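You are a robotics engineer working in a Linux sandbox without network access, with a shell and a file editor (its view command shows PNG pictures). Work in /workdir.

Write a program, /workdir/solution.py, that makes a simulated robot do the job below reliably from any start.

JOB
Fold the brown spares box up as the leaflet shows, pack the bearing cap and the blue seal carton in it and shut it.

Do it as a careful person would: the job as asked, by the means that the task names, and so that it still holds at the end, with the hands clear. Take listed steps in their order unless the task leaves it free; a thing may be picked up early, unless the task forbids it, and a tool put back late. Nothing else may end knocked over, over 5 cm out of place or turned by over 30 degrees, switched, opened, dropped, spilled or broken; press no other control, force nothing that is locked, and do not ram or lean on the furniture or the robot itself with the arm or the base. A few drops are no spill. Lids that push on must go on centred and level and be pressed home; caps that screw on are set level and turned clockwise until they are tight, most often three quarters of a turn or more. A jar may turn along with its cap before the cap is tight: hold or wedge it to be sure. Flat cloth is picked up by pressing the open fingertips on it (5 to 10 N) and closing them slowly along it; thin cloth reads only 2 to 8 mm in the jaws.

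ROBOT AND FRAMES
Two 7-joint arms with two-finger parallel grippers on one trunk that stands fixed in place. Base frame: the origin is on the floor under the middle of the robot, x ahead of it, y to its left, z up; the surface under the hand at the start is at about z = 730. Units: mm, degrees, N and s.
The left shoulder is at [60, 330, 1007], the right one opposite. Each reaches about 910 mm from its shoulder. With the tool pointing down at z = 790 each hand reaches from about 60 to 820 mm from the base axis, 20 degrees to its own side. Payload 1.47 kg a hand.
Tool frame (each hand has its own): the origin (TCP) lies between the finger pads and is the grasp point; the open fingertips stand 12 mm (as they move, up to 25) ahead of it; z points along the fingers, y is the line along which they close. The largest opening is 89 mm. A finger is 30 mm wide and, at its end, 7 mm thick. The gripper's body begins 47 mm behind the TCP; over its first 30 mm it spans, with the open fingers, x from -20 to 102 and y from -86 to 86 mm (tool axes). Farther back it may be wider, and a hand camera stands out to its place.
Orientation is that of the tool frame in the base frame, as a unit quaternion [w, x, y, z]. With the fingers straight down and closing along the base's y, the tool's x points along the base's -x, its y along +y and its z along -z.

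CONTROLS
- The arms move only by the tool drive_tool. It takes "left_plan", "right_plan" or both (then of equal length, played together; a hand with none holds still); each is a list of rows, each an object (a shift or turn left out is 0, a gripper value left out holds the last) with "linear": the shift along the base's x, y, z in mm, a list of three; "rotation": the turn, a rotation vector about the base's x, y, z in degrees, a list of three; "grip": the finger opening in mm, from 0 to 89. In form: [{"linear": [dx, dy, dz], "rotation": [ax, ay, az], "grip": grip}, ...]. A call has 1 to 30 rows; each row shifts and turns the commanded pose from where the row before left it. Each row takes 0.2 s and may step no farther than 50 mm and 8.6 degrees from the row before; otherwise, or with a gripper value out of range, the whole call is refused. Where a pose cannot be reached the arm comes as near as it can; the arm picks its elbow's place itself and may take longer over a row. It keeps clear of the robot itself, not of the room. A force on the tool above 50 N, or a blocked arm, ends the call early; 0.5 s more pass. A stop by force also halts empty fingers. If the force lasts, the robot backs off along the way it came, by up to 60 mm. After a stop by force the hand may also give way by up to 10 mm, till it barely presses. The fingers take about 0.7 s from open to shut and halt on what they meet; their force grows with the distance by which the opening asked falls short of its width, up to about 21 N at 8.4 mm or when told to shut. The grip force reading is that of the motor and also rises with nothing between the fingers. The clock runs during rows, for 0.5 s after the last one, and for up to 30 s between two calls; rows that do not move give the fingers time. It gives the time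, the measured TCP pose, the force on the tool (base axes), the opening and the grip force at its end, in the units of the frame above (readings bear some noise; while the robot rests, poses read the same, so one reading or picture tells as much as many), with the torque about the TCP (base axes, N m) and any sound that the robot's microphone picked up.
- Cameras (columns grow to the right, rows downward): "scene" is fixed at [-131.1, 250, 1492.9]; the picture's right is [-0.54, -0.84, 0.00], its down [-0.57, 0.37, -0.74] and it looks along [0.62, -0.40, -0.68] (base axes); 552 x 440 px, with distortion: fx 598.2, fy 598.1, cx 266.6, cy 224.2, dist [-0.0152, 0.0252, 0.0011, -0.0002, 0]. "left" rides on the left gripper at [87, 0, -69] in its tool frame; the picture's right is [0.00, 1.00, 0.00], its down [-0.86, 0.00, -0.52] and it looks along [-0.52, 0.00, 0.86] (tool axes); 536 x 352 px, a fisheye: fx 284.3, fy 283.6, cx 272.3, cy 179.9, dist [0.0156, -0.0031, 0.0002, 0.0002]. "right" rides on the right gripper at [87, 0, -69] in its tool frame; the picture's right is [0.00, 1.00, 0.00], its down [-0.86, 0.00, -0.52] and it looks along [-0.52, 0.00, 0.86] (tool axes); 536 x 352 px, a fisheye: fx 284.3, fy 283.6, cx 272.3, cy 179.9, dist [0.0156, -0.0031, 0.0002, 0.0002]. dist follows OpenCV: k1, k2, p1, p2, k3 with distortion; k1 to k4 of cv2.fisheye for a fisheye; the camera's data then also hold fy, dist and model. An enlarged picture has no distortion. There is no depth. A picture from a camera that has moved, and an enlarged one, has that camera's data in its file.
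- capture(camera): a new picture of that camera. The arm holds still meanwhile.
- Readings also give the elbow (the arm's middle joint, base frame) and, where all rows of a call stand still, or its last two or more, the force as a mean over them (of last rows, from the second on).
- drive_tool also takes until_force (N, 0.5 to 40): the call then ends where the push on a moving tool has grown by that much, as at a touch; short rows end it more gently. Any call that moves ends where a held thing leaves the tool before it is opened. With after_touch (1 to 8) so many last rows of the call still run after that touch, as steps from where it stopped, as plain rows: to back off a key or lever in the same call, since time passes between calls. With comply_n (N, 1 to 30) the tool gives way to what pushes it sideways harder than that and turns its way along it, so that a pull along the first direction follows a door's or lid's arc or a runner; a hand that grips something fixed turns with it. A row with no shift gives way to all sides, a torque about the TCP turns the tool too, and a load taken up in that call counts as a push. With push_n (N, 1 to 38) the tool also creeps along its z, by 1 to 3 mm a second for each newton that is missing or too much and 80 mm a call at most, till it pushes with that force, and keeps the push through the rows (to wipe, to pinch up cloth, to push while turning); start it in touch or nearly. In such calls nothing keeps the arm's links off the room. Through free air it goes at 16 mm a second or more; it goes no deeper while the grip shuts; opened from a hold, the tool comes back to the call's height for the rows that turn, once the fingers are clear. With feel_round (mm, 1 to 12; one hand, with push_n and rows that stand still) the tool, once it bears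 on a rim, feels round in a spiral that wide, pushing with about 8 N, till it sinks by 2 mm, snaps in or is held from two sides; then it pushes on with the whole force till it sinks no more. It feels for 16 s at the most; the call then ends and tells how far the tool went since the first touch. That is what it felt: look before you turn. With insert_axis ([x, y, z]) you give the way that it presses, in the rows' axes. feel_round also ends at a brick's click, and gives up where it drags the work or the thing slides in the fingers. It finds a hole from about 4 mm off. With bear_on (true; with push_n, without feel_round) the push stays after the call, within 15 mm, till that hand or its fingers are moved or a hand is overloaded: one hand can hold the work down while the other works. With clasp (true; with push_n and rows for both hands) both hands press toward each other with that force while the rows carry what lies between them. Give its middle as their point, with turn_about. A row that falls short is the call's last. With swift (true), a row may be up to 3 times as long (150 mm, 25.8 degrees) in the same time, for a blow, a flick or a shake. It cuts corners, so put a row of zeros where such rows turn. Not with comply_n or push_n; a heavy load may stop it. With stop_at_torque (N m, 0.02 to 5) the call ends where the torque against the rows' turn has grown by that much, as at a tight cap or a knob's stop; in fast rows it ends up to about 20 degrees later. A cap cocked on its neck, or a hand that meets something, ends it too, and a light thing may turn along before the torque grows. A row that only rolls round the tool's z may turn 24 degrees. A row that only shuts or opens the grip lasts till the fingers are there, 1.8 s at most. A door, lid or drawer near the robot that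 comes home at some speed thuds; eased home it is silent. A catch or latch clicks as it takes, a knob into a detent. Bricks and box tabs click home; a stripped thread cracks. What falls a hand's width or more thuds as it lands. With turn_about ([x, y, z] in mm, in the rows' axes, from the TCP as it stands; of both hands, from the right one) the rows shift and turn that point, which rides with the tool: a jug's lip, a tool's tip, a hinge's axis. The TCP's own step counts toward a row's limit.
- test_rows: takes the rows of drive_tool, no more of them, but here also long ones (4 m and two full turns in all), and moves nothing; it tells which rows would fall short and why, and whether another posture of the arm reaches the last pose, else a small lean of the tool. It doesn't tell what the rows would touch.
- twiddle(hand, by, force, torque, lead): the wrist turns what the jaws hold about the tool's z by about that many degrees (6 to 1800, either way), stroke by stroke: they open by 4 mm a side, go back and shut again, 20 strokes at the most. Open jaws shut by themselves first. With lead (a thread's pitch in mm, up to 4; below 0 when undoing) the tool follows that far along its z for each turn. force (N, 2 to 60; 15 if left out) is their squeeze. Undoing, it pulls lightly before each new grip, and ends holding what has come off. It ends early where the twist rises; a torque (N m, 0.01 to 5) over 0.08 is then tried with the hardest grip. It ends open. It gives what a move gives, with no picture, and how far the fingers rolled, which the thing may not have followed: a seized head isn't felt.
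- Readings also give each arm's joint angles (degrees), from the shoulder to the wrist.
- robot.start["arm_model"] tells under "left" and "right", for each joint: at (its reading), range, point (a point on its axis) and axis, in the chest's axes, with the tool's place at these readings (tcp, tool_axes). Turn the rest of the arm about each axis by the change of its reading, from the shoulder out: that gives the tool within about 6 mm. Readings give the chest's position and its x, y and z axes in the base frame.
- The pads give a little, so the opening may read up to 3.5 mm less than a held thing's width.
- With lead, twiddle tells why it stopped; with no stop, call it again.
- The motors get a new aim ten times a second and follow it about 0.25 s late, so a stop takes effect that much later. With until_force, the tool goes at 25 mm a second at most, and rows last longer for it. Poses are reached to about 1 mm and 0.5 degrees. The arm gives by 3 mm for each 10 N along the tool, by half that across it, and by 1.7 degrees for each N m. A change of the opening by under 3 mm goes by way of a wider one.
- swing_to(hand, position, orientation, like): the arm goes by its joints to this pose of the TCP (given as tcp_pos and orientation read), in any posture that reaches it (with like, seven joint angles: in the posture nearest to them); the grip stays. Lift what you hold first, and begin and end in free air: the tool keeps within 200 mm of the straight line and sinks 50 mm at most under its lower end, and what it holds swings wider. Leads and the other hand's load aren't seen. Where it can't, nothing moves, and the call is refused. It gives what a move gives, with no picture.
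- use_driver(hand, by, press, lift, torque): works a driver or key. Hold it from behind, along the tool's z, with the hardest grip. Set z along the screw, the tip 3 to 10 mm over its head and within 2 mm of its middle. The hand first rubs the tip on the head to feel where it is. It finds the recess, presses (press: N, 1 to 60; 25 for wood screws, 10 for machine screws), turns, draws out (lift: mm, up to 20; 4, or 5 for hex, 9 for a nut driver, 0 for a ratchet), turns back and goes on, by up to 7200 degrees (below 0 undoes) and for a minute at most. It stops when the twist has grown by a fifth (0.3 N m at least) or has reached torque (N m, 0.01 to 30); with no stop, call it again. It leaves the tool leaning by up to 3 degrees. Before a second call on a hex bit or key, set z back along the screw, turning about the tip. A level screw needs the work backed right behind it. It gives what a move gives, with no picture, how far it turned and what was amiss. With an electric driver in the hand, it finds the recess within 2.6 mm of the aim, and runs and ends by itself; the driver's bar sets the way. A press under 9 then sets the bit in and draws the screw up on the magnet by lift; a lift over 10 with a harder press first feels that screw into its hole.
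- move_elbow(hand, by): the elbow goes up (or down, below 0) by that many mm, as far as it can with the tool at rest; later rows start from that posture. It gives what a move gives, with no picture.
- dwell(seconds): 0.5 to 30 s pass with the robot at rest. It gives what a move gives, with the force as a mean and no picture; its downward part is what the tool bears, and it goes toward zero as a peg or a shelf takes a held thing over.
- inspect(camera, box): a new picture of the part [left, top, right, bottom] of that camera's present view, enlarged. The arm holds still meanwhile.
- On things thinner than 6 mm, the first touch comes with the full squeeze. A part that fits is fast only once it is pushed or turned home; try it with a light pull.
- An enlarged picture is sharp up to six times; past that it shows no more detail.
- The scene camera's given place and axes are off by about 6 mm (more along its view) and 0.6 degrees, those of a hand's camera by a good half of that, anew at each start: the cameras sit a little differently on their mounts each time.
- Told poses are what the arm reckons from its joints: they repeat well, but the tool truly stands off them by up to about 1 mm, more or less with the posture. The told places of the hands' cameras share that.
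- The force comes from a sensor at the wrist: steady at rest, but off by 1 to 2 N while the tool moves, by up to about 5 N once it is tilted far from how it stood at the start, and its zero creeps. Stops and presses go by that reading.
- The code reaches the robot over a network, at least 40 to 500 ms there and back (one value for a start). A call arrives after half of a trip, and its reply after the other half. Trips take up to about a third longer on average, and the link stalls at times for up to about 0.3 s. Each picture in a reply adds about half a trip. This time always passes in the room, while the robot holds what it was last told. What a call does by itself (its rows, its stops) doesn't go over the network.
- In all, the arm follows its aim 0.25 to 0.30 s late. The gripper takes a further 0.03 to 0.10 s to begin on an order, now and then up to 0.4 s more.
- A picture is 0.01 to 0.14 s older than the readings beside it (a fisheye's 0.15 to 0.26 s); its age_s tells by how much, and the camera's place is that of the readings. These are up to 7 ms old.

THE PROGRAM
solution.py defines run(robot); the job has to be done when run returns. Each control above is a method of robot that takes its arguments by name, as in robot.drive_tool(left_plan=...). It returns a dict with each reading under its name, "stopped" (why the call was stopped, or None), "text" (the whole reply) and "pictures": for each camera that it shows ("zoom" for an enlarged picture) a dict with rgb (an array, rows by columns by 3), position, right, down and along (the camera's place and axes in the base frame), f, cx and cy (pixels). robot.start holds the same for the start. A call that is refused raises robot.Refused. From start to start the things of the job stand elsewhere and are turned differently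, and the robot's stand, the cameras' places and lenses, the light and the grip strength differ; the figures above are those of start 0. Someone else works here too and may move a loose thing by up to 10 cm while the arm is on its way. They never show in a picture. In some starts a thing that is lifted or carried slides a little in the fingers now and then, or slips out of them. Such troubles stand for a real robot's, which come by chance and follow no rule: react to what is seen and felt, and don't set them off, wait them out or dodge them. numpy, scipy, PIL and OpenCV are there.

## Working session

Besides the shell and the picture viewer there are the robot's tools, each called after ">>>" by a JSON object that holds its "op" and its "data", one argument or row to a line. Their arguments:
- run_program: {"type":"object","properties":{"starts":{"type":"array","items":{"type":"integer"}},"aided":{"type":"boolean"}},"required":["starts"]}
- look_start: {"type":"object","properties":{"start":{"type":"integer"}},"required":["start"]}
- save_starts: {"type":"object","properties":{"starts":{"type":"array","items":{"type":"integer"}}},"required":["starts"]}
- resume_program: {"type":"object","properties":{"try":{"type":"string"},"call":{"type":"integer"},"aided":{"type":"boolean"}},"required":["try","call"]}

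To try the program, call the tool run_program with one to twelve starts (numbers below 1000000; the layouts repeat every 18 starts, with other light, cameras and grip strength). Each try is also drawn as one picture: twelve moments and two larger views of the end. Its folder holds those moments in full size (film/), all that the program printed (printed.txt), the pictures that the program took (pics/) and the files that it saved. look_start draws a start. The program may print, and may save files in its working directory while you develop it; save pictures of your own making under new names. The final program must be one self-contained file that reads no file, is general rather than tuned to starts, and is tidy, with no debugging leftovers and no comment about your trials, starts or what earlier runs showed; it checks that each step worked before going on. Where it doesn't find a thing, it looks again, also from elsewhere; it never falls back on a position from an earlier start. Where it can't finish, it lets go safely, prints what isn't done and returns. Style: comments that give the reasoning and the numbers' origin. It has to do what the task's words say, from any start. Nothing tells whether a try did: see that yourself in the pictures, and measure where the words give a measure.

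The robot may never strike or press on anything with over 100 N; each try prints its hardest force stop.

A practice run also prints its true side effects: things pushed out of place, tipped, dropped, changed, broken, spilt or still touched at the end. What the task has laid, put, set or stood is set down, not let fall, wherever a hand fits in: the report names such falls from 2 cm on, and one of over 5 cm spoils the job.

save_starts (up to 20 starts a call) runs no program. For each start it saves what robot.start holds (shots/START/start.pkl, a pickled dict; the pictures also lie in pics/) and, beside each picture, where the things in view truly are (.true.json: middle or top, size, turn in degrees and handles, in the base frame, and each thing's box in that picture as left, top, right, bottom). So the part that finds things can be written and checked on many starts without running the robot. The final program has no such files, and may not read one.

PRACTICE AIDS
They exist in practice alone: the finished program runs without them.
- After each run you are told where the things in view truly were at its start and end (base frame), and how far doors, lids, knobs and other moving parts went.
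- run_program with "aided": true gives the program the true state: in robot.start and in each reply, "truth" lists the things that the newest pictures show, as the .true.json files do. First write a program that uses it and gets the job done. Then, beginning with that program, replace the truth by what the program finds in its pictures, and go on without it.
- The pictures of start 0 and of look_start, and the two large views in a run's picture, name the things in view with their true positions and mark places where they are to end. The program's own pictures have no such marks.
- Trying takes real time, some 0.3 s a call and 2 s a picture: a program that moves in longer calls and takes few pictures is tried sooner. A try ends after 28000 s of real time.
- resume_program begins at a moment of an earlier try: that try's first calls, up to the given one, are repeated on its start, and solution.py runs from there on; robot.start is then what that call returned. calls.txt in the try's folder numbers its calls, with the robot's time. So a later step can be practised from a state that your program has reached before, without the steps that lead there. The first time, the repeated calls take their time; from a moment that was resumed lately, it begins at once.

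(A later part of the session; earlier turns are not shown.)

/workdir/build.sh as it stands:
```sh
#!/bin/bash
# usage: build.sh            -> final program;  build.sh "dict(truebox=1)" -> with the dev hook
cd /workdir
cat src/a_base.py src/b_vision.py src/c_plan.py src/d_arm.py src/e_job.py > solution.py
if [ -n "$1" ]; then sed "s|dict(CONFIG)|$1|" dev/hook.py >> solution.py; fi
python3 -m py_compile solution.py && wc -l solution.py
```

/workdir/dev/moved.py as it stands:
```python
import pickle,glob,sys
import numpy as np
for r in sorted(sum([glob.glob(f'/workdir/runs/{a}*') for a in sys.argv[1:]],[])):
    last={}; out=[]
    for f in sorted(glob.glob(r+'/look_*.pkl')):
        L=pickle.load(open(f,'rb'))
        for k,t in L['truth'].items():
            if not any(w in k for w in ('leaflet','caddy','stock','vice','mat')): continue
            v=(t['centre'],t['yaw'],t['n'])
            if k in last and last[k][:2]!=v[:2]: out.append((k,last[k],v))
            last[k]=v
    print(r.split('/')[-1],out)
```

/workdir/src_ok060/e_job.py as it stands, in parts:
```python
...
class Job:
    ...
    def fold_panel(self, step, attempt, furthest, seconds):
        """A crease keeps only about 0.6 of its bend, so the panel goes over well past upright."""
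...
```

>>> {"op": "run_program", "data": {
  "starts": [42,35,29,21],
  "aided": true
}}

```text
start 42: the program ran to its end; ended at 736 s after 388 calls; force stops 0; side effects: none; picture: runs/060_start42/film.png
truly, at the start (base frame, mm): brown spares box middle [417.0, -201.0, 731.0], turned 154.0 degrees; bearing cap middle [450.0, 87.0, 742.0], turned 171.0 degrees; brown spares box inside top [417.0, -202.0, 733.0], turned 154.0 degrees; blue seal carton middle [295.0, 138.0, 741.0], turned -139.0 degrees; brown spares box back wall middle [369.0, -302.0, 731.0], turned to -0.0 degrees (shut 90.0, open 0.0); brown spares box front wall middle [466.0, -99.0, 731.0], turned to -0.0 degrees (shut 90.0, open 0.0); brown spares box inner wall middle [491.0, -48.0, 731.0], turned to -0.0 degrees (shut 90.0, open 0.0); brown spares box right side middle [303.0, -145.0, 731.0], turned to 0.0 degrees (shut 90.0, open 0.0); brown spares box left side middle [532.0, -256.0, 731.0], turned to 0.0 degrees (shut 90.0, open 0.0); brown spares box right front ear middle [352.0, -44.0, 731.0], turned to -0.0 degrees (shut 90.0, open 0.0); brown spares box wall top middle [479.0, -73.0, 731.0], turned to -0.0 degrees (shut 90.0, open 0.0); brown spares box right back ear middle [255.0, -246.0, 731.0], turned to 0.0 degrees (shut 90.0, open 0.0); brown spares box left back ear middle [483.0, -356.0, 731.0], turned to 0.0 degrees (shut 90.0, open 0.0); brown spares box left front ear middle [581.0, -154.0, 731.0], turned to -0.0 degrees (shut 90.0, open 0.0); gauge caddy middle [390.0, 395.0, 748.0], turned -90.0 degrees; brown spares box lid middle [322.0, -398.0, 731.0], turned to 0.0 degrees (shut 90.0, open 0.0)
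truly, at the end (base frame, mm): brown spares box wall top middle [484.0, 11.0, 783.0], turned to 81.1 degrees (shut 90.0, open 0.0); brown spares box front wall middle [484.0, 15.0, 757.0], turned to 89.5 degrees (shut 90.0, open 0.0); brown spares box lid flap middle [484.0, 3.0, 764.0], turned to 88.0 degrees (shut 90.0, open 0.0); brown spares box inner wall middle [484.0, 7.0, 758.0], turned to 98.0 degrees (shut 90.0, open 0.0); leaflet middle [706.0, -405.0, 863.0], turned -104.0 degrees; brown spares box lid middle [485.0, -79.0, 784.0], turned to 91.6 degrees (shut 90.0, open 0.0); brown spares box right lid wing middle [390.0, -76.0, 764.0], turned to 96.3 degrees (shut 90.0, open 0.0); brown spares box right side middle [383.0, -73.0, 757.0], turned to 89.8 degrees (shut 90.0, open 0.0); brown spares box left side middle [586.0, -72.0, 757.0], turned to 89.9 degrees (shut 90.0, open 0.0); brown spares box back wall middle [485.0, -160.0, 757.0], turned to 87.5 degrees (shut 90.0, open 0.0); red stock carton middle [738.0, 140.0, 750.0], turned -89.0 degrees; gauge caddy middle [390.0, 395.0, 748.0], turned -90.0 degrees; green stock carton middle [738.0, 260.0, 745.0], turned -94.0 degrees; white stock carton middle [738.0, 20.0, 742.0], turned -92.0 degrees; purple stock carton middle [828.0, 140.0, 755.0], turned -94.0 degrees; yellow stock carton middle [738.0, 380.0, 747.0], turned -87.0 degrees
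truly, parts that move: brown spares box back wall turns from 90 (shut) to 0 (open) degrees: -0 at the start, -0.1 to 90.5 on the way, 87.5 at the end; brown spares box front wall turns from 90 (shut) to 0 (open) degrees: -0 at the start, -0 to 90.5 on the way, 89.5 at the end; brown spares box inner wall turns from 90 (shut) to 0 (open) degrees: -0 at the start, -0 to 106.4 on the way, 98 at the end; brown spares box right side turns from 90 (shut) to 0 (open) degrees: 0 at the start, 0 to 153.6 on the way, 89.8 at the end; brown spares box left side turns from 90 (shut) to 0 (open) degrees: 0 at the start, 0 to 156.8 on the way, 89.9 at the end; brown spares box right front ear turns from 90 (shut) to 0 (open) degrees: -0 at the start, -55.1 to 153.1 on the way, 89.6 at the end; brown spares box wall top turns from 90 (shut) to 0 (open) degrees: -0 at the start, -0 to 97 on the way, 81.1 at the end; brown spares box right back ear turns from 90 (shut) to 0 (open) degrees: 0 at the start, -55 to 155.5 on the way, 90 at the end
The box is folded, packed and shut.

start 35: the program ran to its end; ended at 751 s after 363 calls; force stops 0; side effects: none; picture: runs/060_start35/film.png
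truly, at the start (base frame, mm): brown spares box middle [382.0, -170.0, 731.0], turned -163.0 degrees; bearing cap middle [592.0, -7.0, 742.0], turned 80.0 degrees; brown spares box inside top [383.0, -172.0, 733.0], turned -163.0 degrees; blue seal carton middle [376.0, 94.0, 741.0], turned 24.0 degrees; brown spares box left lid wing middle [558.0, -350.0, 731.0], turned to 0.0 degrees (shut 90.0, open 0.0); brown spares box lid middle [445.0, -380.0, 731.0], turned to 0.0 degrees (shut 90.0, open 0.0); brown spares box lid flap middle [475.0, -478.0, 731.0], turned to 0.0 degrees (shut 90.0, open 0.0); brown spares box left back ear middle [536.0, -240.0, 731.0], turned to 0.0 degrees (shut 90.0, open 0.0); brown spares box back wall middle [415.0, -278.0, 731.0], turned to -0.0 degrees (shut 90.0, open 0.0); leaflet middle [747.0, -314.0, 863.0], turned -83.0 degrees; brown spares box right lid wing middle [335.0, -417.0, 731.0], turned to 0.0 degrees (shut 90.0, open 0.0); brown spares box right back ear middle [293.0, -314.0, 731.0], turned to 0.0 degrees (shut 90.0, open 0.0); brown spares box left side middle [504.0, -133.0, 731.0], turned to 0.0 degrees (shut 90.0, open 0.0); brown spares box inner wall middle [333.0, -8.0, 731.0], turned to -0.0 degrees (shut 90.0, open 0.0); brown spares box wall top middle [342.0, -35.0, 731.0], turned to -0.0 degrees (shut 90.0, open 0.0); brown spares box left front ear middle [471.0, -26.0, 731.0], turned to -0.0 degrees (shut 90.0, open 0.0)
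truly, at the end (base frame, mm): brown spares box middle [407.0, -174.0, 731.0], turned -171.0 degrees; brown spares box wall top middle [394.0, -92.0, 783.0], turned to 81.5 degrees (shut 90.0, open 0.0); brown spares box front wall middle [393.0, -88.0, 757.0], turned to 89.5 degrees (shut 90.0, open 0.0); brown spares box lid flap middle [395.0, -100.0, 764.0], turned to 88.0 degrees (shut 90.0, open 0.0); brown spares box inner wall middle [394.0, -95.0, 758.0], turned to 97.6 degrees (shut 90.0, open 0.0); brown spares box lid middle [408.0, -181.0, 784.0], turned to 91.6 degrees (shut 90.0, open 0.0); brown spares box right lid wing middle [314.0, -193.0, 764.0], turned to 96.9 degrees (shut 90.0, open 0.0); brown spares box left side middle [507.0, -158.0, 757.0], turned to 89.9 degrees (shut 90.0, open 0.0); brown spares box right side middle [307.0, -190.0, 757.0], turned to 89.9 degrees (shut 90.0, open 0.0); brown spares box back wall middle [421.0, -261.0, 757.0], turned to 87.5 degrees (shut 90.0, open 0.0); leaflet middle [747.0, -314.0, 863.0], turned -83.0 degrees; gauge caddy middle [440.0, 345.0, 748.0], turned -90.0 degrees
truly, parts that move: brown spares box left lid wing turns from 90 (shut) to 0 (open) degrees: 0 at the start, 0 to 164.9 on the way, 95.6 at the end; brown spares box lid turns from 90 (shut) to 0 (open) degrees: 0 at the start, -0.2 to 92.1 on the way, 91.6 at the end; brown spares box lid flap turns from 90 (shut) to 0 (open) degrees: 0 at the start, 0 to 147 on the way, 88 at the end; brown spares box left back ear turns from 90 (shut) to 0 (open) degrees: 0 at the start, -68.1 to 161.5 on the way, 89.5 at the end; brown spares box back wall turns from 90 (shut) to 0 (open) degrees: -0 at the start, -0.1 to 90.5 on the way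, 87.5 at the end; brown spares box right lid wing turns from 90 (shut) to 0 (open) degrees: 0 at the start, 0 to 166.8 on the way, 96.9 at the end; brown spares box right back ear turns from 90 (shut) to 0 (open) degrees: 0 at the start, -60.4 to 153.2 on the way, 89.5 at the end; brown spares box left side turns from 90 (shut) to 0 (open) degrees: 0 at the start, 0 to 157.7 on the way, 89.9 at the end
The box is folded, packed and shut.

start 29: the program ran to its end; ended at 610 s after 331 calls; force stops 0; side effects: none; picture: runs/060_start29/film.png
truly, at the start (base frame, mm): brown spares box middle [407.0, -27.0, 731.0], turned -163.0 degrees; bearing cap middle [320.0, 314.0, 742.0], turned -68.0 degrees; brown spares box inside top [407.0, -29.0, 733.0], turned -163.0 degrees; blue seal carton middle [435.0, 273.0, 741.0], turned 122.0 degrees; brown spares box back wall middle [440.0, -135.0, 731.0], turned to -0.0 degrees (shut 90.0, open 0.0); brown spares box left back ear middle [561.0, -97.0, 731.0], turned to 0.0 degrees (shut 90.0, open 0.0); brown spares box left side middle [528.0, 10.0, 731.0], turned to 0.0 degrees (shut 90.0, open 0.0); gauge caddy middle [440.0, 545.0, 748.0], turned -90.0 degrees; brown spares box lid middle [471.0, -237.0, 731.0], turned to 0.0 degrees (shut 90.0, open 0.0); brown spares box right back ear middle [318.0, -171.0, 731.0], turned to 0.0 degrees (shut 90.0, open 0.0); brown spares box right side middle [285.0, -64.0, 731.0], turned to 0.0 degrees (shut 90.0, open 0.0); brown spares box front wall middle [374.0, 80.0, 731.0], turned to -0.0 degrees (shut 90.0, open 0.0); brown spares box left lid wing middle [583.0, -206.0, 731.0], turned to 0.0 degrees (shut 90.0, open 0.0); brown spares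 box left front ear middle [496.0, 117.0, 731.0], turned to -0.0 degrees (shut 90.0, open 0.0); brown spares box wall top middle [366.0, 108.0, 731.0], turned to -0.0 degrees (shut 90.0, open 0.0); brown spares box right lid wing middle [360.0, -274.0, 731.0], turned to 0.0 degrees (shut 90.0, open 0.0)
truly, at the end (base frame, mm): brown spares box middle [399.0, -19.0, 731.0], turned -162.0 degrees; brown spares box wall top middle [374.0, 61.0, 783.0], turned to 83.8 degrees (shut 90.0, open 0.0); brown spares box front wall middle [373.0, 64.0, 757.0], turned to 89.5 degrees (shut 90.0, open 0.0); brown spares box lid flap middle [376.0, 53.0, 762.0], turned to 87.5 degrees (shut 90.0, open 0.0); brown spares box inner wall middle [375.0, 57.0, 758.0], turned to 95.3 degrees (shut 90.0, open 0.0); brown spares box lid middle [402.0, -26.0, 783.0], turned to 92.1 degrees (shut 90.0, open 0.0); brown spares box right lid wing middle [310.0, -52.0, 763.0], turned to 94.8 degrees (shut 90.0, open 0.0); brown spares box left side middle [496.0, 12.0, 757.0], turned to 89.9 degrees (shut 90.0, open 0.0); brown spares box right side middle [303.0, -50.0, 757.0], turned to 89.8 degrees (shut 90.0, open 0.0); brown spares box back wall middle [426.0, -103.0, 757.0], turned to 87.5 degrees (shut 90.0, open 0.0); leaflet middle [748.0, -125.0, 863.0], turned -94.0 degrees; gauge caddy middle [440.0, 545.0, 748.0], turned -90.0 degrees
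truly, parts that move: brown spares box back wall turns from 90 (shut) to 0 (open) degrees: -0 at the start, -0.1 to 90.5 on the way, 87.5 at the end; brown spares box left back ear turns from 90 (shut) to 0 (open) degrees: 0 at the start, -68.1 to 158.3 on the way, 88.8 at the end; brown spares box left side turns from 90 (shut) to 0 (open) degrees: 0 at the start, 0 to 157.7 on the way, 89.9 at the end; brown spares box lid turns from 90 (shut) to 0 (open) degrees: 0 at the start, -0.2 to 92.3 on the way, 92.1 at the end; brown spares box right back ear turns from 90 (shut) to 0 (open) degrees: 0 at the start, -52.9 to 155.3 on the way, 90 at the end; brown spares box right side turns from 90 (shut) to 0 (open) degrees: 0 at the start, 0 to 153 on the way, 89.8 at the end; brown spares box front wall turns from 90 (shut) to 0 (open) degrees: -0 at the start, -0 to 90.5 on the way, 89.5 at the end; brown spares box left lid wing turns from 90 (shut) to 0 (open) degrees: 0 at the start, 0 to 165.1 on the way, 95 at the end
The box is folded, packed and shut.

start 21: the program ran to its end; ended at 797 s after 355 calls; force stops 0; side effects: none; picture: runs/060_start21/film.png
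truly, at the start (base frame, mm): brown spares box middle [455.0, -123.0, 731.0], turned -163.0 degrees; bearing cap middle [527.0, 169.0, 742.0], turned 110.0 degrees; brown spares box inside top [456.0, -124.0, 733.0], turned -163.0 degrees; blue seal carton middle [343.0, 176.0, 741.0], turned -13.0 degrees; brown spares box back wall middle [489.0, -230.0, 731.0], turned to -0.0 degrees (shut 90.0, open 0.0); brown spares box right side middle [334.0, -160.0, 731.0], turned to 0.0 degrees (shut 90.0, open 0.0); brown spares box right back ear middle [367.0, -267.0, 731.0], turned to 0.0 degrees (shut 90.0, open 0.0); brown spares box front wall middle [422.0, -15.0, 731.0], turned to -0.0 degrees (shut 90.0, open 0.0); brown spares box left side middle [577.0, -85.0, 731.0], turned to 0.0 degrees (shut 90.0, open 0.0); brown spares box right front ear middle [301.0, -53.0, 731.0], turned to -0.0 degrees (shut 90.0, open 0.0); brown spares box wall top middle [414.0, 12.0, 731.0], turned to -0.0 degrees (shut 90.0, open 0.0); brown spares box left back ear middle [610.0, -192.0, 731.0], turned to 0.0 degrees (shut 90.0, open 0.0); brown spares box lid middle [520.0, -332.0, 731.0], turned to 0.0 degrees (shut 90.0, open 0.0); brown spares box inner wall middle [405.0, 39.0, 731.0], turned to -0.0 degrees (shut 90.0, open 0.0); brown spares box left front ear middle [544.0, 22.0, 731.0], turned to -0.0 degrees (shut 90.0, open 0.0); brown spares box right lid wing middle [409.0, -370.0, 731.0], turned to 0.0 degrees (shut 90.0, open 0.0)
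truly, at the end (base frame, mm): brown spares box wall top middle [424.0, 46.0, 783.0], turned to 81.8 degrees (shut 90.0, open 0.0); brown spares box lid flap middle [426.0, 37.0, 766.0], turned to 88.5 degrees (shut 90.0, open 0.0); brown spares box front wall middle [424.0, 49.0, 757.0], turned to 89.5 degrees (shut 90.0, open 0.0); brown spares box inner wall middle [425.0, 42.0, 758.0], turned to 97.3 degrees (shut 90.0, open 0.0); brown spares box lid middle [444.0, -43.0, 785.0], turned to 90.9 degrees (shut 90.0, open 0.0); leaflet middle [798.0, -281.0, 863.0], turned -104.0 degrees; brown spares box right side middle [343.0, -58.0, 757.0], turned to 89.8 degrees (shut 90.0, open 0.0); brown spares box left side middle [541.0, -14.0, 757.0], turned to 90.2 degrees (shut 90.0, open 0.0); brown spares box back wall middle [461.0, -122.0, 757.0], turned to 87.4 degrees (shut 90.0, open 0.0); gauge caddy middle [490.0, 445.0, 748.0], turned -90.0 degrees
truly, parts that move: brown spares box back wall turns from 90 (shut) to 0 (open) degrees: -0 at the start, -0.1 to 90.5 on the way, 87.4 at the end; brown spares box right side turns from 90 (shut) to 0 (open) degrees: 0 at the start, 0 to 153.3 on the way, 89.8 at the end; brown spares box right back ear turns from 90 (shut) to 0 (open) degrees: 0 at the start, -53.8 to 155.1 on the way, 90.1 at the end; brown spares box front wall turns from 90 (shut) to 0 (open) degrees: -0 at the start, -0 to 90.6 on the way, 89.5 at the end; brown spares box left side turns from 90 (shut) to 0 (open) degrees: 0 at the start, 0 to 157.6 on the way, 90.2 at the end; brown spares box right front ear turns from 90 (shut) to 0 (open) degrees: -0 at the start, -53.8 to 153.5 on the way, 89.6 at the end; brown spares box wall top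 turns from 90 (shut) to 0 (open) degrees: -0 at the start, -0 to 97.4 on the way, 81.8 at the end; brown spares box left back ear turns from 90 (shut) to 0 (open) degrees: 0 at the start, -68 to 160.4 on the way, 90.9 at the end
The box is folded, packed and shut.
```

```bash
cd /workdir; ./build.sh; cp -r src src_ok060; python3 dev/moved.py 060
for r in runs/060_*; do echo $r; grep "fold_ears.touch" $r/log.txt | sed 's/ \+/ /g; s/\[ /[/g' | cut -c1-120; grep "=====.*'front'" $r/log.txt| cut -c1-150; grep -c "fold_panel.scoop" $r/log.txt; grep -c "bear_down l\|bear_down r" $r/log.txt;  done; tail -22 runs/060_start21/log.txt | sed 's/ \+/ /g; s/\[ /[/g' | cut -c1-150
```

```text
1492 solution.py
060_start21 []
060_start29 []
060_start35 []
060_start42 []
runs/060_start21
81 191s fold_ears.touch r [-66.5 -83.1 50.9] F [-0.2 0.1 -0.2] g0.0 o [0 -1 29] | Rs=90 | [-0.5 0.9 -0.1] T
87 209s fold_ears.touch r [66.2 -83.7 53. ] F [-0.1 0. -0.3] g0.0 o [0 -1 29] | Ls=88 | [-0.5 0.9 -0.1] T
109 256s fold_ears.touch l [-66.6 83.3 51.6] F [0.6 -0.4 0.5] g0.0 o [0 1 27] | Rs=89 RF=87 | [-0.3 -0.3 0. ] T
115 274s fold_ears.touch l [66.1 84.1 50.2] F [0.4 -0.2 0.3] g0.0 o [0 1 27] | Ls=90 LF=90 | [-0.3 -0. 0.1] T
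===== ('make_ready', 'front', 56) call 116 [ 452.5 -120.1 17.2] Ls=90 Rs=89 LF=90 RF=87 LB=91 RB=88
25
19
runs/060_start29
79 156s fold_ears.touch r [-64.8 -83.8 51.5] F [-0. -0.1 -0.1] g0.0 o [2 0 28] | Rs=89 | [-0.7 1.1 -0.3] T
85 171s fold_ears.touch r [65.4 -83.7 52.9] F [-0.2 0.4 0. ] g0.0 o [1 0 28] | Ls=85 LB=88 | [-0.8 1.1 -0.3] T
106 208s fold_ears.touch l [-66.2 83.4 51.6] F [0.3 0.2 0.3] g0.0 o [-1 0 28] | Rs=88 | [-0.4 1.1 -0.2] T
112 223s fold_ears.touch l [65.2 83.8 51.9] F [-0. 0.3 0. ] g0.0 o [-1 -1 27] | Ls=89 | [-0.5 1. -0.3] T
===== ('make_ready', 'front', 60) call 113 [404.6 -23.9 17. ] Ls=89 Rs=88 LF=89 RF=86 LB=88 RB=87
25
18
runs/060_start35
102 227s fold_ears.touch r [-64. -83.4 50.7] F [-0.3 -0.1 0. ] g0.0 o [1 -1 28] | Rs=90 | [0.6 1.1 -0.1] T
108 243s fold_ears.touch r [64.9 -83.9 54.2] F [-0.2 -0.2 -0.1] g0.0 o [1 0 29] | Ls=86 | [0.8 0.9 -0.1] T
140 305s fold_ears.touch l [-65.4 84.1 49.6] F [-0. -0.3 0.3] g0.0 o [-2 1 29] | Rs=90 RF=86 | [0.6 0.7 -0.1] T
146 323s fold_ears.touch l [65.4 82.9 53.5] F [-0.3 0.2 0.1] g0.0 o [0 0 27] | Ls=86 | [0.6 0.9 -0.2] T
===== ('make_ready', 'front', 31) call 147 [ 412.4 -181.7 9.1] Ls=86 Rs=90 LF=90 RF=86 LB=90 RB=86
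27
20
runs/060_start42
103 208s fold_ears.touch r [-65.5 -82.1 50.9] F [0.4 -0.1 0.3] g0.0 o [0 0 30] | Rs=90 RB=87 | [-1.5 0.1 -0.2] T
109 224s fold_ears.touch r [64.8 -83.8 52.4] F [0.2 -0.1 0.2] g0.0 o [-1 1 29] | Ls=88 LB=87 | [-1.6 0.1 -0.2] T
130 262s fold_ears.touch l [-65.3 83.5 51.6] F [0.5 -0.1 0.1] g0.0 o [0 -1 27] | Rs=88 RF=85 | [-1.3 -1. -0.1] T
136 278s fold_ears.touch l [65.6 82.6 51.6] F [0.3 -0.3 -0.1] g0.0 o [-1 -1 30] | Ls=89 | [-1.3 -1. -0.1] T
===== ('make_ready', 'front', -12) call 137 [ 472.7 -138.6 -4.8] Ls=89 Rs=88 LF=89 RF=85 LB=87 RB=87
25
25
334 752s shut_lid.bear_down l [1. 86.9 52.1] F [-2. 0.7 12.9] g0.0 o [0 1 0] | | [-0.2 0.6 0.1]
335 755s shut_lid.hover r [0. -311.8 229.1] F [-0.1 0.3 -0.8] g0.0 o [-2 1 13] | | [-0.2 0.6 0.1]
336 760s <lambda>.shut_lid r [0.1 -31.9 156. ] F [-0. -0.5 0.4] g0.0 o [-2 1 11] | bw=90 lid=30 | [-0.4 0.7 0.1]
337 762s shut_lid.lower r [-0.2 -9. 126.8] F [-0.5 -0.7 0.8] g0.0 o [-2 1 11] | lid=48 | [-0.4 0.7 0.1]
338 764s shut_lid.rise l [-0.4 88.6 69.4] F [-0.4 -0.5 0.3] g0.0 o [0 0 1] | lid=47 | [-0.6 0.1 0.2]
339 766s <lambda>.shut_lid l [0.3 124. 62.9] F [-0.1 -0.1 0.1] g0.0 o [0 -1 0] | RB=90 | [-0.6 0.2 0.5]
340 768s shut_lid.lower r [-0.8 14.3 88.8] F [-0.5 -0.4 0.5] g0.0 o [0 0 0] | lid=70 | [-0.3 -0.6 0. ]
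341 770s <lambda>.shut_lid l [-0.2 84.5 62.9] F [-0.6 1. 0.7] g0.0 o [0 0 1] | fl=108 | [-0.3 -0.6 0. ]
342 772s shut_lid.lower r [-0.4 18. 77. ] F [-0.7 -1.2 3.2] g0.0 o [0 2 0] | lid=76 fl=112 | [-0.3 -0.6 0. ]
343 774s <lambda>.shut_lid l [-0.1 114.4 62.3] F [-0.2 -0.4 0.2] g0.0 o [0 0 0] | lid=77 fl=97 | [-0.3 -0.6 0. ]
344 775s stand_by.rise l [-0.3 114.8 130.7] F [-0.4 -0.1 0.2] g0.0 o [0 0 0] | | [-0.3 -0.6 0. ]
345 777s stand_by.hover l [0.1 230.3 230.6] F [0.5 -0.5 0.1] g0.0 o [0 0 0] | | [-0.3 -0.6 0. ]
346 779s shut_lid.lower r [-0.3 21. 59.4] F [-0.2 0.3 0.7] g0.0 o [1 -1 0] | lid=86 fl=93 | [-0.3 -0.6 0. ]
347 781s <lambda>.shut_lid r [-0.5 21.2 49.4] F [-0.3 0.7 1. ] g0.0 o [1 -1 0] | lid=92 fl=88 | [-0.3 -0.6 0. ] T
348 785s shut_lid.wait r [-0.4 21.2 49.4] F [0.2 0.3 1. ] g0.0 o [1 -1 0] | | [-0.3 -0.6 0. ]
349 787s <lambda>.shut_lid r [-0.3 15.8 92.3] F [-0.4 0.2 -0.3] g0.0 o [1 -1 0] | bw=87 lid=91 | [-0.3 -0.6 0. ]
350 788s stand_by.rise r [-0. 15.3 130.3] F [0.3 -0.2 -0.3] g0.0 o [1 -1 0] | | [-0.3 -0.6 0. ]
351 791s stand_by.hover r [-0.1 -340.1 229.5] F [-0.6 0.9 0.1] g0.0 o [0 -1 0] | | [-0.3 -0.7 0.1]
352 793s shut_lid.hover l [1. 110.2 151. ] F [0.6 -0.6 -0.1] g0.0 o [0 1 0] | | [-0.3 -0.6 0. ]
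355 797s stand_by.hover l [0.3 230.8 230.3] F [0.5 -1. 0.5] g0.0 o [0 1 0] | | [-0.3 -0.7 0.1]
PRINT The box is folded, packed and shut.
END Ls=90 Rs=90 LF=90 RF=90 LB=91 RB=90 fw=90 wt=82 iw=97 bw=87 lid=91 Lw=95 Rw=96 fl=88
```

View /workdir/runs/060_start21/film.png

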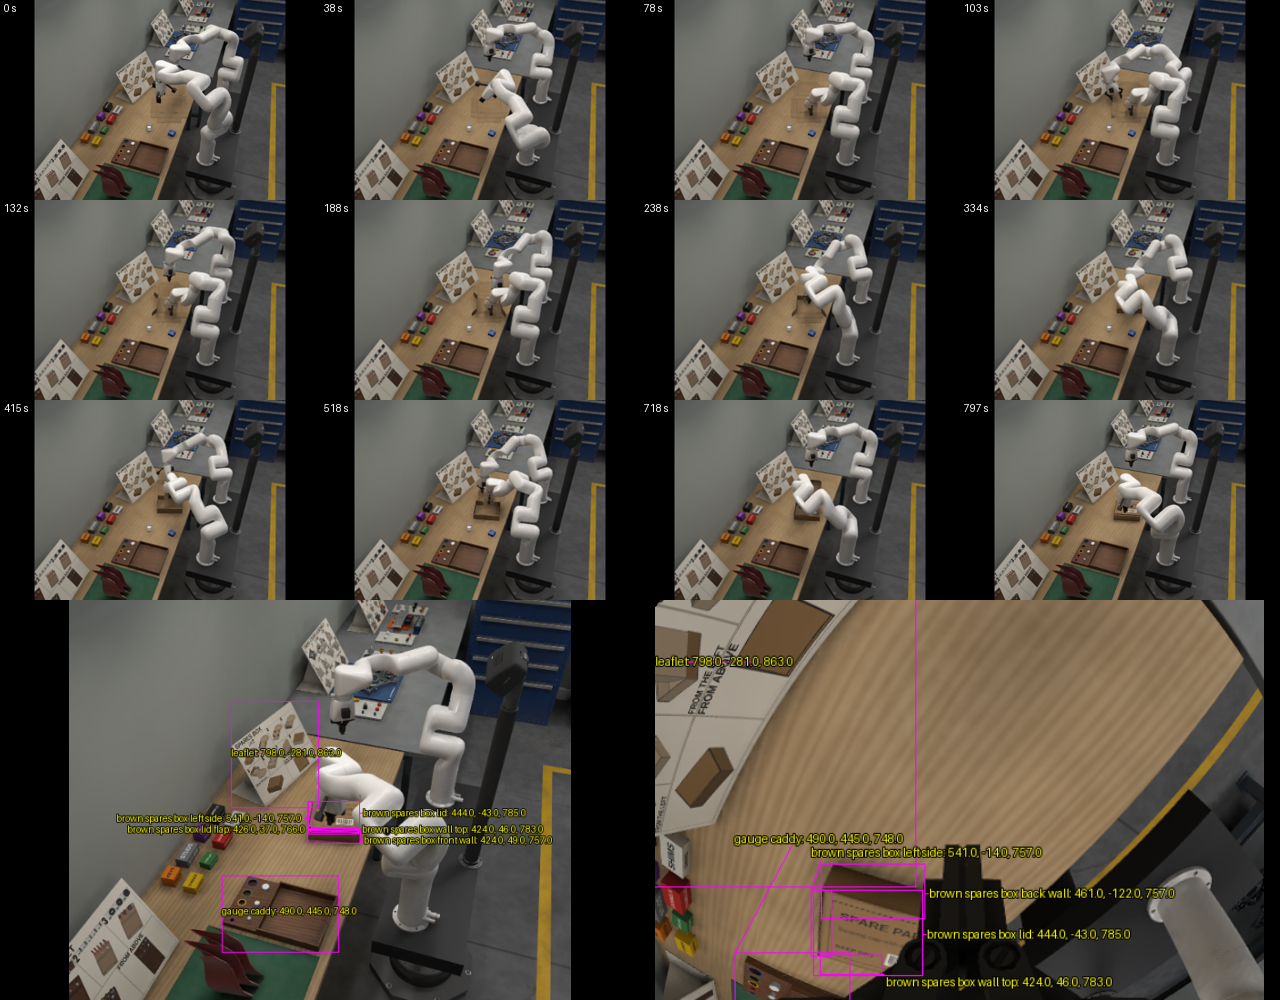

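>>> {"op": "run_program", "data": {
  "starts": [19,25,27,31,32,33,36,38,40,41,44,60]
}}

```text
start 19: the program ran to its end; ended at 773 s after 358 calls; force stops 0; side effects: none; picture: runs/061_start19/film.png
truly, at the start (base frame, mm): brown spares box middle [540.0, -25.0, 731.0], turned 174.0 degrees; bearing cap middle [662.0, 188.0, 742.0], turned 14.0 degrees; brown spares box inside top [540.0, -26.0, 733.0], turned 174.0 degrees; blue seal carton middle [652.0, 337.0, 741.0], turned -46.0 degrees; brown spares box inner wall middle [557.0, 144.0, 731.0], turned to -0.0 degrees (shut 90.0, open 0.0); brown spares box wall top middle [554.0, 116.0, 731.0], turned to -0.0 degrees (shut 90.0, open 0.0); brown spares box right front ear middle [425.0, 100.0, 731.0], turned to -0.0 degrees (shut 90.0, open 0.0); brown spares box right back ear middle [403.0, -123.0, 731.0], turned to 0.0 degrees (shut 90.0, open 0.0); brown spares box front wall middle [551.0, 87.0, 731.0], turned to -0.0 degrees (shut 90.0, open 0.0); brown spares box right lid wing middle [402.0, -235.0, 731.0], turned to 0.0 degrees (shut 90.0, open 0.0); brown spares box back wall middle [529.0, -136.0, 731.0], turned to -0.0 degrees (shut 90.0, open 0.0); brown spares box lid middle [519.0, -243.0, 731.0], turned to 0.0 degrees (shut 90.0, open 0.0); brown spares box right side middle [414.0, -12.0, 731.0], turned to 0.0 degrees (shut 90.0, open 0.0); brown spares box lid flap middle [509.0, -345.0, 731.0], turned to 0.0 degrees (shut 90.0, open 0.0); brown spares box left front ear middle [678.0, 75.0, 731.0], turned to -0.0 degrees (shut 90.0, open 0.0); brown spares box left back ear middle [656.0, -148.0, 731.0], turned to 0.0 degrees (shut 90.0, open 0.0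)
truly, at the end (base frame, mm): brown spares box wall top middle [534.0, 47.0, 783.0], turned to 81.4 degrees (shut 90.0, open 0.0); brown spares box front wall middle [534.0, 51.0, 757.0], turned to 89.5 degrees (shut 90.0, open 0.0); brown spares box lid flap middle [535.0, 39.0, 763.0], turned to 87.8 degrees (shut 90.0, open 0.0); brown spares box inner wall middle [534.0, 44.0, 758.0], turned to 97.7 degrees (shut 90.0, open 0.0); brown spares box lid middle [541.0, -43.0, 783.0], turned to 91.8 degrees (shut 90.0, open 0.0); brown spares box right lid wing middle [446.0, -47.0, 764.0], turned to 96.1 degrees (shut 90.0, open 0.0); brown spares box right side middle [439.0, -44.0, 757.0], turned to 89.9 degrees (shut 90.0, open 0.0); brown spares box back wall middle [548.0, -123.0, 757.0], turned to 87.5 degrees (shut 90.0, open 0.0); brown spares box left side middle [641.0, -28.0, 757.0], turned to 91.3 degrees (shut 90.0, open 0.0); leaflet middle [881.0, -326.0, 863.0], turned -94.0 degrees; gauge caddy middle [590.0, 495.0, 748.0], turned -90.0 degrees
truly, parts that move: brown spares box inner wall turns from 90 (shut) to 0 (open) degrees: -0 at the start, -0 to 108.4 on the way, 97.7 at the end; brown spares box wall top turns from 90 (shut) to 0 (open) degrees: -0 at the start, -0 to 97.3 on the way, 81.4 at the end; brown spares box right front ear turns from 90 (shut) to 0 (open) degrees: -0 at the start, -54.5 to 153.3 on the way, 89.6 at the end; brown spares box right back ear turns from 90 (shut) to 0 (open) degrees: 0 at the start, -54.5 to 153 on the way, 87.7 at the end; brown spares box front wall turns from 90 (shut) to 0 (open) degrees: -0 at the start, -0 to 90.5 on the way, 89.5 at the end; brown spares box right lid wing turns from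 90 (shut) to 0 (open) degrees: 0 at the start, 0 to 164.9 on the way, 96.1 at the end; brown spares box back wall turns from 90 (shut) to 0 (open) degrees: -0 at the start, -0.1 to 90.5 on the way, 87.5 at the end; brown spares box lid turns from 90 (shut) to 0 (open) degrees: 0 at the start, -0.2 to 91.9 on the way, 91.8 at the end
The box is folded, packed and shut.

start 25: the program ran to its end; ended at 748 s after 397 calls; force stops 0; side effects: none; picture: runs/061_start25/film.png
truly, at the start (base frame, mm): brown spares box middle [475.0, -197.0, 732.0], turned 136.0 degrees; bearing cap middle [375.0, 51.0, 742.0], turned -161.0 degrees; brown spares box inside top [474.0, -198.0, 733.0], turned 136.0 degrees; blue seal carton middle [414.0, 161.0, 741.0], turned -178.0 degrees; brown spares box right front ear middle [460.0, -28.0, 732.0], turned to -0.0 degrees (shut 90.0, open 0.0); brown spares box back wall middle [398.0, -278.0, 732.0], turned to 0.0 degrees (shut 90.0, open 0.0); brown spares box right back ear middle [306.0, -190.0, 732.0], turned to 0.0 degrees (shut 90.0, open 0.0); brown spares box right side middle [383.0, -109.0, 732.0], turned to -0.0 degrees (shut 90.0, open 0.0); brown spares box lid middle [324.0, -356.0, 732.0], turned to -0.0 degrees (shut 90.0, open 0.0); brown spares box inner wall middle [592.0, -74.0, 732.0], turned to 0.0 degrees (shut 90.0, open 0.0); brown spares box wall top middle [572.0, -94.0, 732.0], turned to 0.0 degrees (shut 90.0, open 0.0); brown spares box left back ear middle [490.0, -365.0, 732.0], turned to 0.0 degrees (shut 90.0, open 0.0); brown spares box front wall middle [552.0, -115.0, 732.0], turned to -0.0 degrees (shut 90.0, open 0.0); brown spares box left side middle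 [567.0, -284.0, 732.0], turned to 0.0 degrees (shut 90.0, open 0.0); brown spares box right lid wing middle [237.0, -278.0, 732.0], turned to 0.0 degrees (shut 90.0, open 0.0); brown spares box left lid wing middle [406.0, -438.0, 732.0], turned to 0.0 degrees (shut 90.0, open 0.0)
truly, at the end (base frame, mm): brown spares box wall top middle [426.0, -85.0, 783.0], turned to 81.6 degrees (shut 90.0, open 0.0); brown spares box back wall middle [444.0, -255.0, 757.0], turned to 87.5 degrees (shut 90.0, open 0.0); brown spares box lid flap middle [427.0, -93.0, 764.0], turned to 87.9 degrees (shut 90.0, open 0.0); brown spares box front wall middle [425.0, -81.0, 757.0], turned to 89.5 degrees (shut 90.0, open 0.0); brown spares box inner wall middle [426.0, -88.0, 758.0], turned to 97.5 degrees (shut 90.0, open 0.0); brown spares box lid middle [436.0, -175.0, 784.0], turned to 91.7 degrees (shut 90.0, open 0.0); leaflet middle [765.0, -306.0, 863.0], turned -93.0 degrees; brown spares box right lid wing middle [341.0, -181.0, 764.0], turned to 95.6 degrees (shut 90.0, open 0.0); brown spares box right side middle [334.0, -179.0, 757.0], turned to 89.9 degrees (shut 90.0, open 0.0); brown spares box left side middle [535.0, -157.0, 757.0], turned to 90.4 degrees (shut 90.0, open 0.0)
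truly, parts that move: brown spares box right front ear turns from 90 (shut) to 0 (open) degrees: -0 at the start, -52.8 to 154 on the way, 89.6 at the end; brown spares box back wall turns from 90 (shut) to 0 (open) degrees: 0 at the start, -0.2 to 90.5 on the way, 87.5 at the end; brown spares box right back ear turns from 90 (shut) to 0 (open) degrees: 0 at the start, -52.8 to 154.7 on the way, 89.5 at the end; brown spares box right side turns from 90 (shut) to 0 (open) degrees: -0 at the start, -0 to 153 on the way, 89.9 at the end; brown spares box lid turns from 90 (shut) to 0 (open) degrees: -0 at the start, -0.2 to 92.3 on the way, 91.7 at the end; brown spares box inner wall turns from 90 (shut) to 0 (open) degrees: 0 at the start, 0 to 109.9 on the way, 97.5 at the end; brown spares box wall top turns from 90 (shut) to 0 (open) degrees: 0 at the start, 0 to 97.4 on the way, 81.6 at the end; brown spares box left back ear turns from 90 (shut) to 0 (open) degrees: 0 at the start, -66.9 to 155.6 on the way, 89.5 at the end
Trying again: the bearing cap is not between the fingers
The box is folded, packed and shut.

start 27: the program ran to its end; ended at 652 s after 351 calls; force stops 0; side effects: none; picture: runs/061_start27/film.png
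truly, at the start (base frame, mm): brown spares box middle [441.0, -4.0, 731.0], turned 171.0 degrees; bearing cap middle [689.0, 107.0, 742.0], turned -1.0 degrees; brown spares box inside top [441.0, -5.0, 733.0], turned 171.0 degrees; blue seal carton middle [508.0, 283.0, 741.0], turned 109.0 degrees; brown spares box back wall middle [423.0, -115.0, 731.0], turned to -0.0 degrees (shut 90.0, open 0.0); brown spares box left side middle [567.0, -24.0, 731.0], turned to 0.0 degrees (shut 90.0, open 0.0); brown spares box left back ear middle [549.0, -134.0, 731.0], turned to 0.0 degrees (shut 90.0, open 0.0); brown spares box right side middle [315.0, 16.0, 731.0], turned to 0.0 degrees (shut 90.0, open 0.0); brown spares box front wall middle [459.0, 107.0, 731.0], turned to -0.0 degrees (shut 90.0, open 0.0); brown spares box right back ear middle [298.0, -94.0, 731.0], turned to 0.0 degrees (shut 90.0, open 0.0); brown spares box lid middle [406.0, -220.0, 731.0], turned to 0.0 degrees (shut 90.0, open 0.0); brown spares box left front ear middle [584.0, 87.0, 731.0], turned to -0.0 degrees (shut 90.0, open 0.0); brown spares box wall top middle [463.0, 136.0, 731.0], turned to -0.0 degrees (shut 90.0, open 0.0); brown spares box left lid wing middle [521.0, -242.0, 731.0], turned to 0.0 degrees (shut 90.0, open 0.0); brown spares box inner wall middle [468.0, 164.0, 731.0], turned to -0.0 degrees (shut 90.0, open 0.0); brown spares box right front ear middle [333.0, 127.0, 731.0], turned to -0.0 degrees (shut 90.0, open 0.0)
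truly, at the end (base frame, mm): brown spares box wall top middle [447.0, 97.0, 783.0], turned to 82.0 degrees (shut 90.0, open 0.0); brown spares box front wall middle [446.0, 101.0, 757.0], turned to 89.5 degrees (shut 90.0, open 0.0); brown spares box lid flap middle [448.0, 89.0, 762.0], turned to 87.5 degrees (shut 90.0, open 0.0); brown spares box inner wall middle [447.0, 94.0, 758.0], turned to 97.2 degrees (shut 90.0, open 0.0); brown spares box lid middle [460.0, 8.0, 783.0], turned to 92.2 degrees (shut 90.0, open 0.0); gauge caddy middle [491.0, 445.0, 748.0], turned -90.0 degrees; brown spares box left lid wing middle [554.0, 25.0, 763.0], turned to 94.7 degrees (shut 90.0, open 0.0); brown spares box right side middle [359.0, 0.0, 757.0], turned to 89.8 degrees (shut 90.0, open 0.0); brown spares box left side middle [560.0, 30.0, 757.0], turned to 89.9 degrees (shut 90.0, open 0.0); brown spares box back wall middle [472.0, -72.0, 757.0], turned to 87.5 degrees (shut 90.0, open 0.0); leaflet middle [847.0, -321.0, 863.0], turned -89.0 degrees
truly, parts that move: brown spares box back wall turns from 90 (shut) to 0 (open) degrees: -0 at the start, -0.1 to 90.5 on the way, 87.5 at the end; brown spares box left side turns from 90 (shut) to 0 (open) degrees: 0 at the start, 0 to 157.3 on the way, 89.9 at the end; brown spares box left back ear turns from 90 (shut) to 0 (open) degrees: 0 at the start, -66.8 to 157.4 on the way, 88.1 at the end; brown spares box right side turns from 90 (shut) to 0 (open) degrees: 0 at the start, 0 to 151.8 on the way, 89.8 at the end; brown spares box front wall turns from 90 (shut) to 0 (open) degrees: -0 at the start, -0 to 90.5 on the way, 89.5 at the end; brown spares box right back ear turns from 90 (shut) to 0 (open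) degrees: 0 at the start, -48.6 to 155.6 on the way, 90 at the end; brown spares box lid turns from 90 (shut) to 0 (open) degrees: 0 at the start, -0.2 to 92.3 on the way, 92.2 at the end; brown spares box left front ear turns from 90 (shut) to 0 (open) degrees: -0 at the start, -66.9 to 156.4 on the way, 89.6 at the end
The box is folded, packed and shut.

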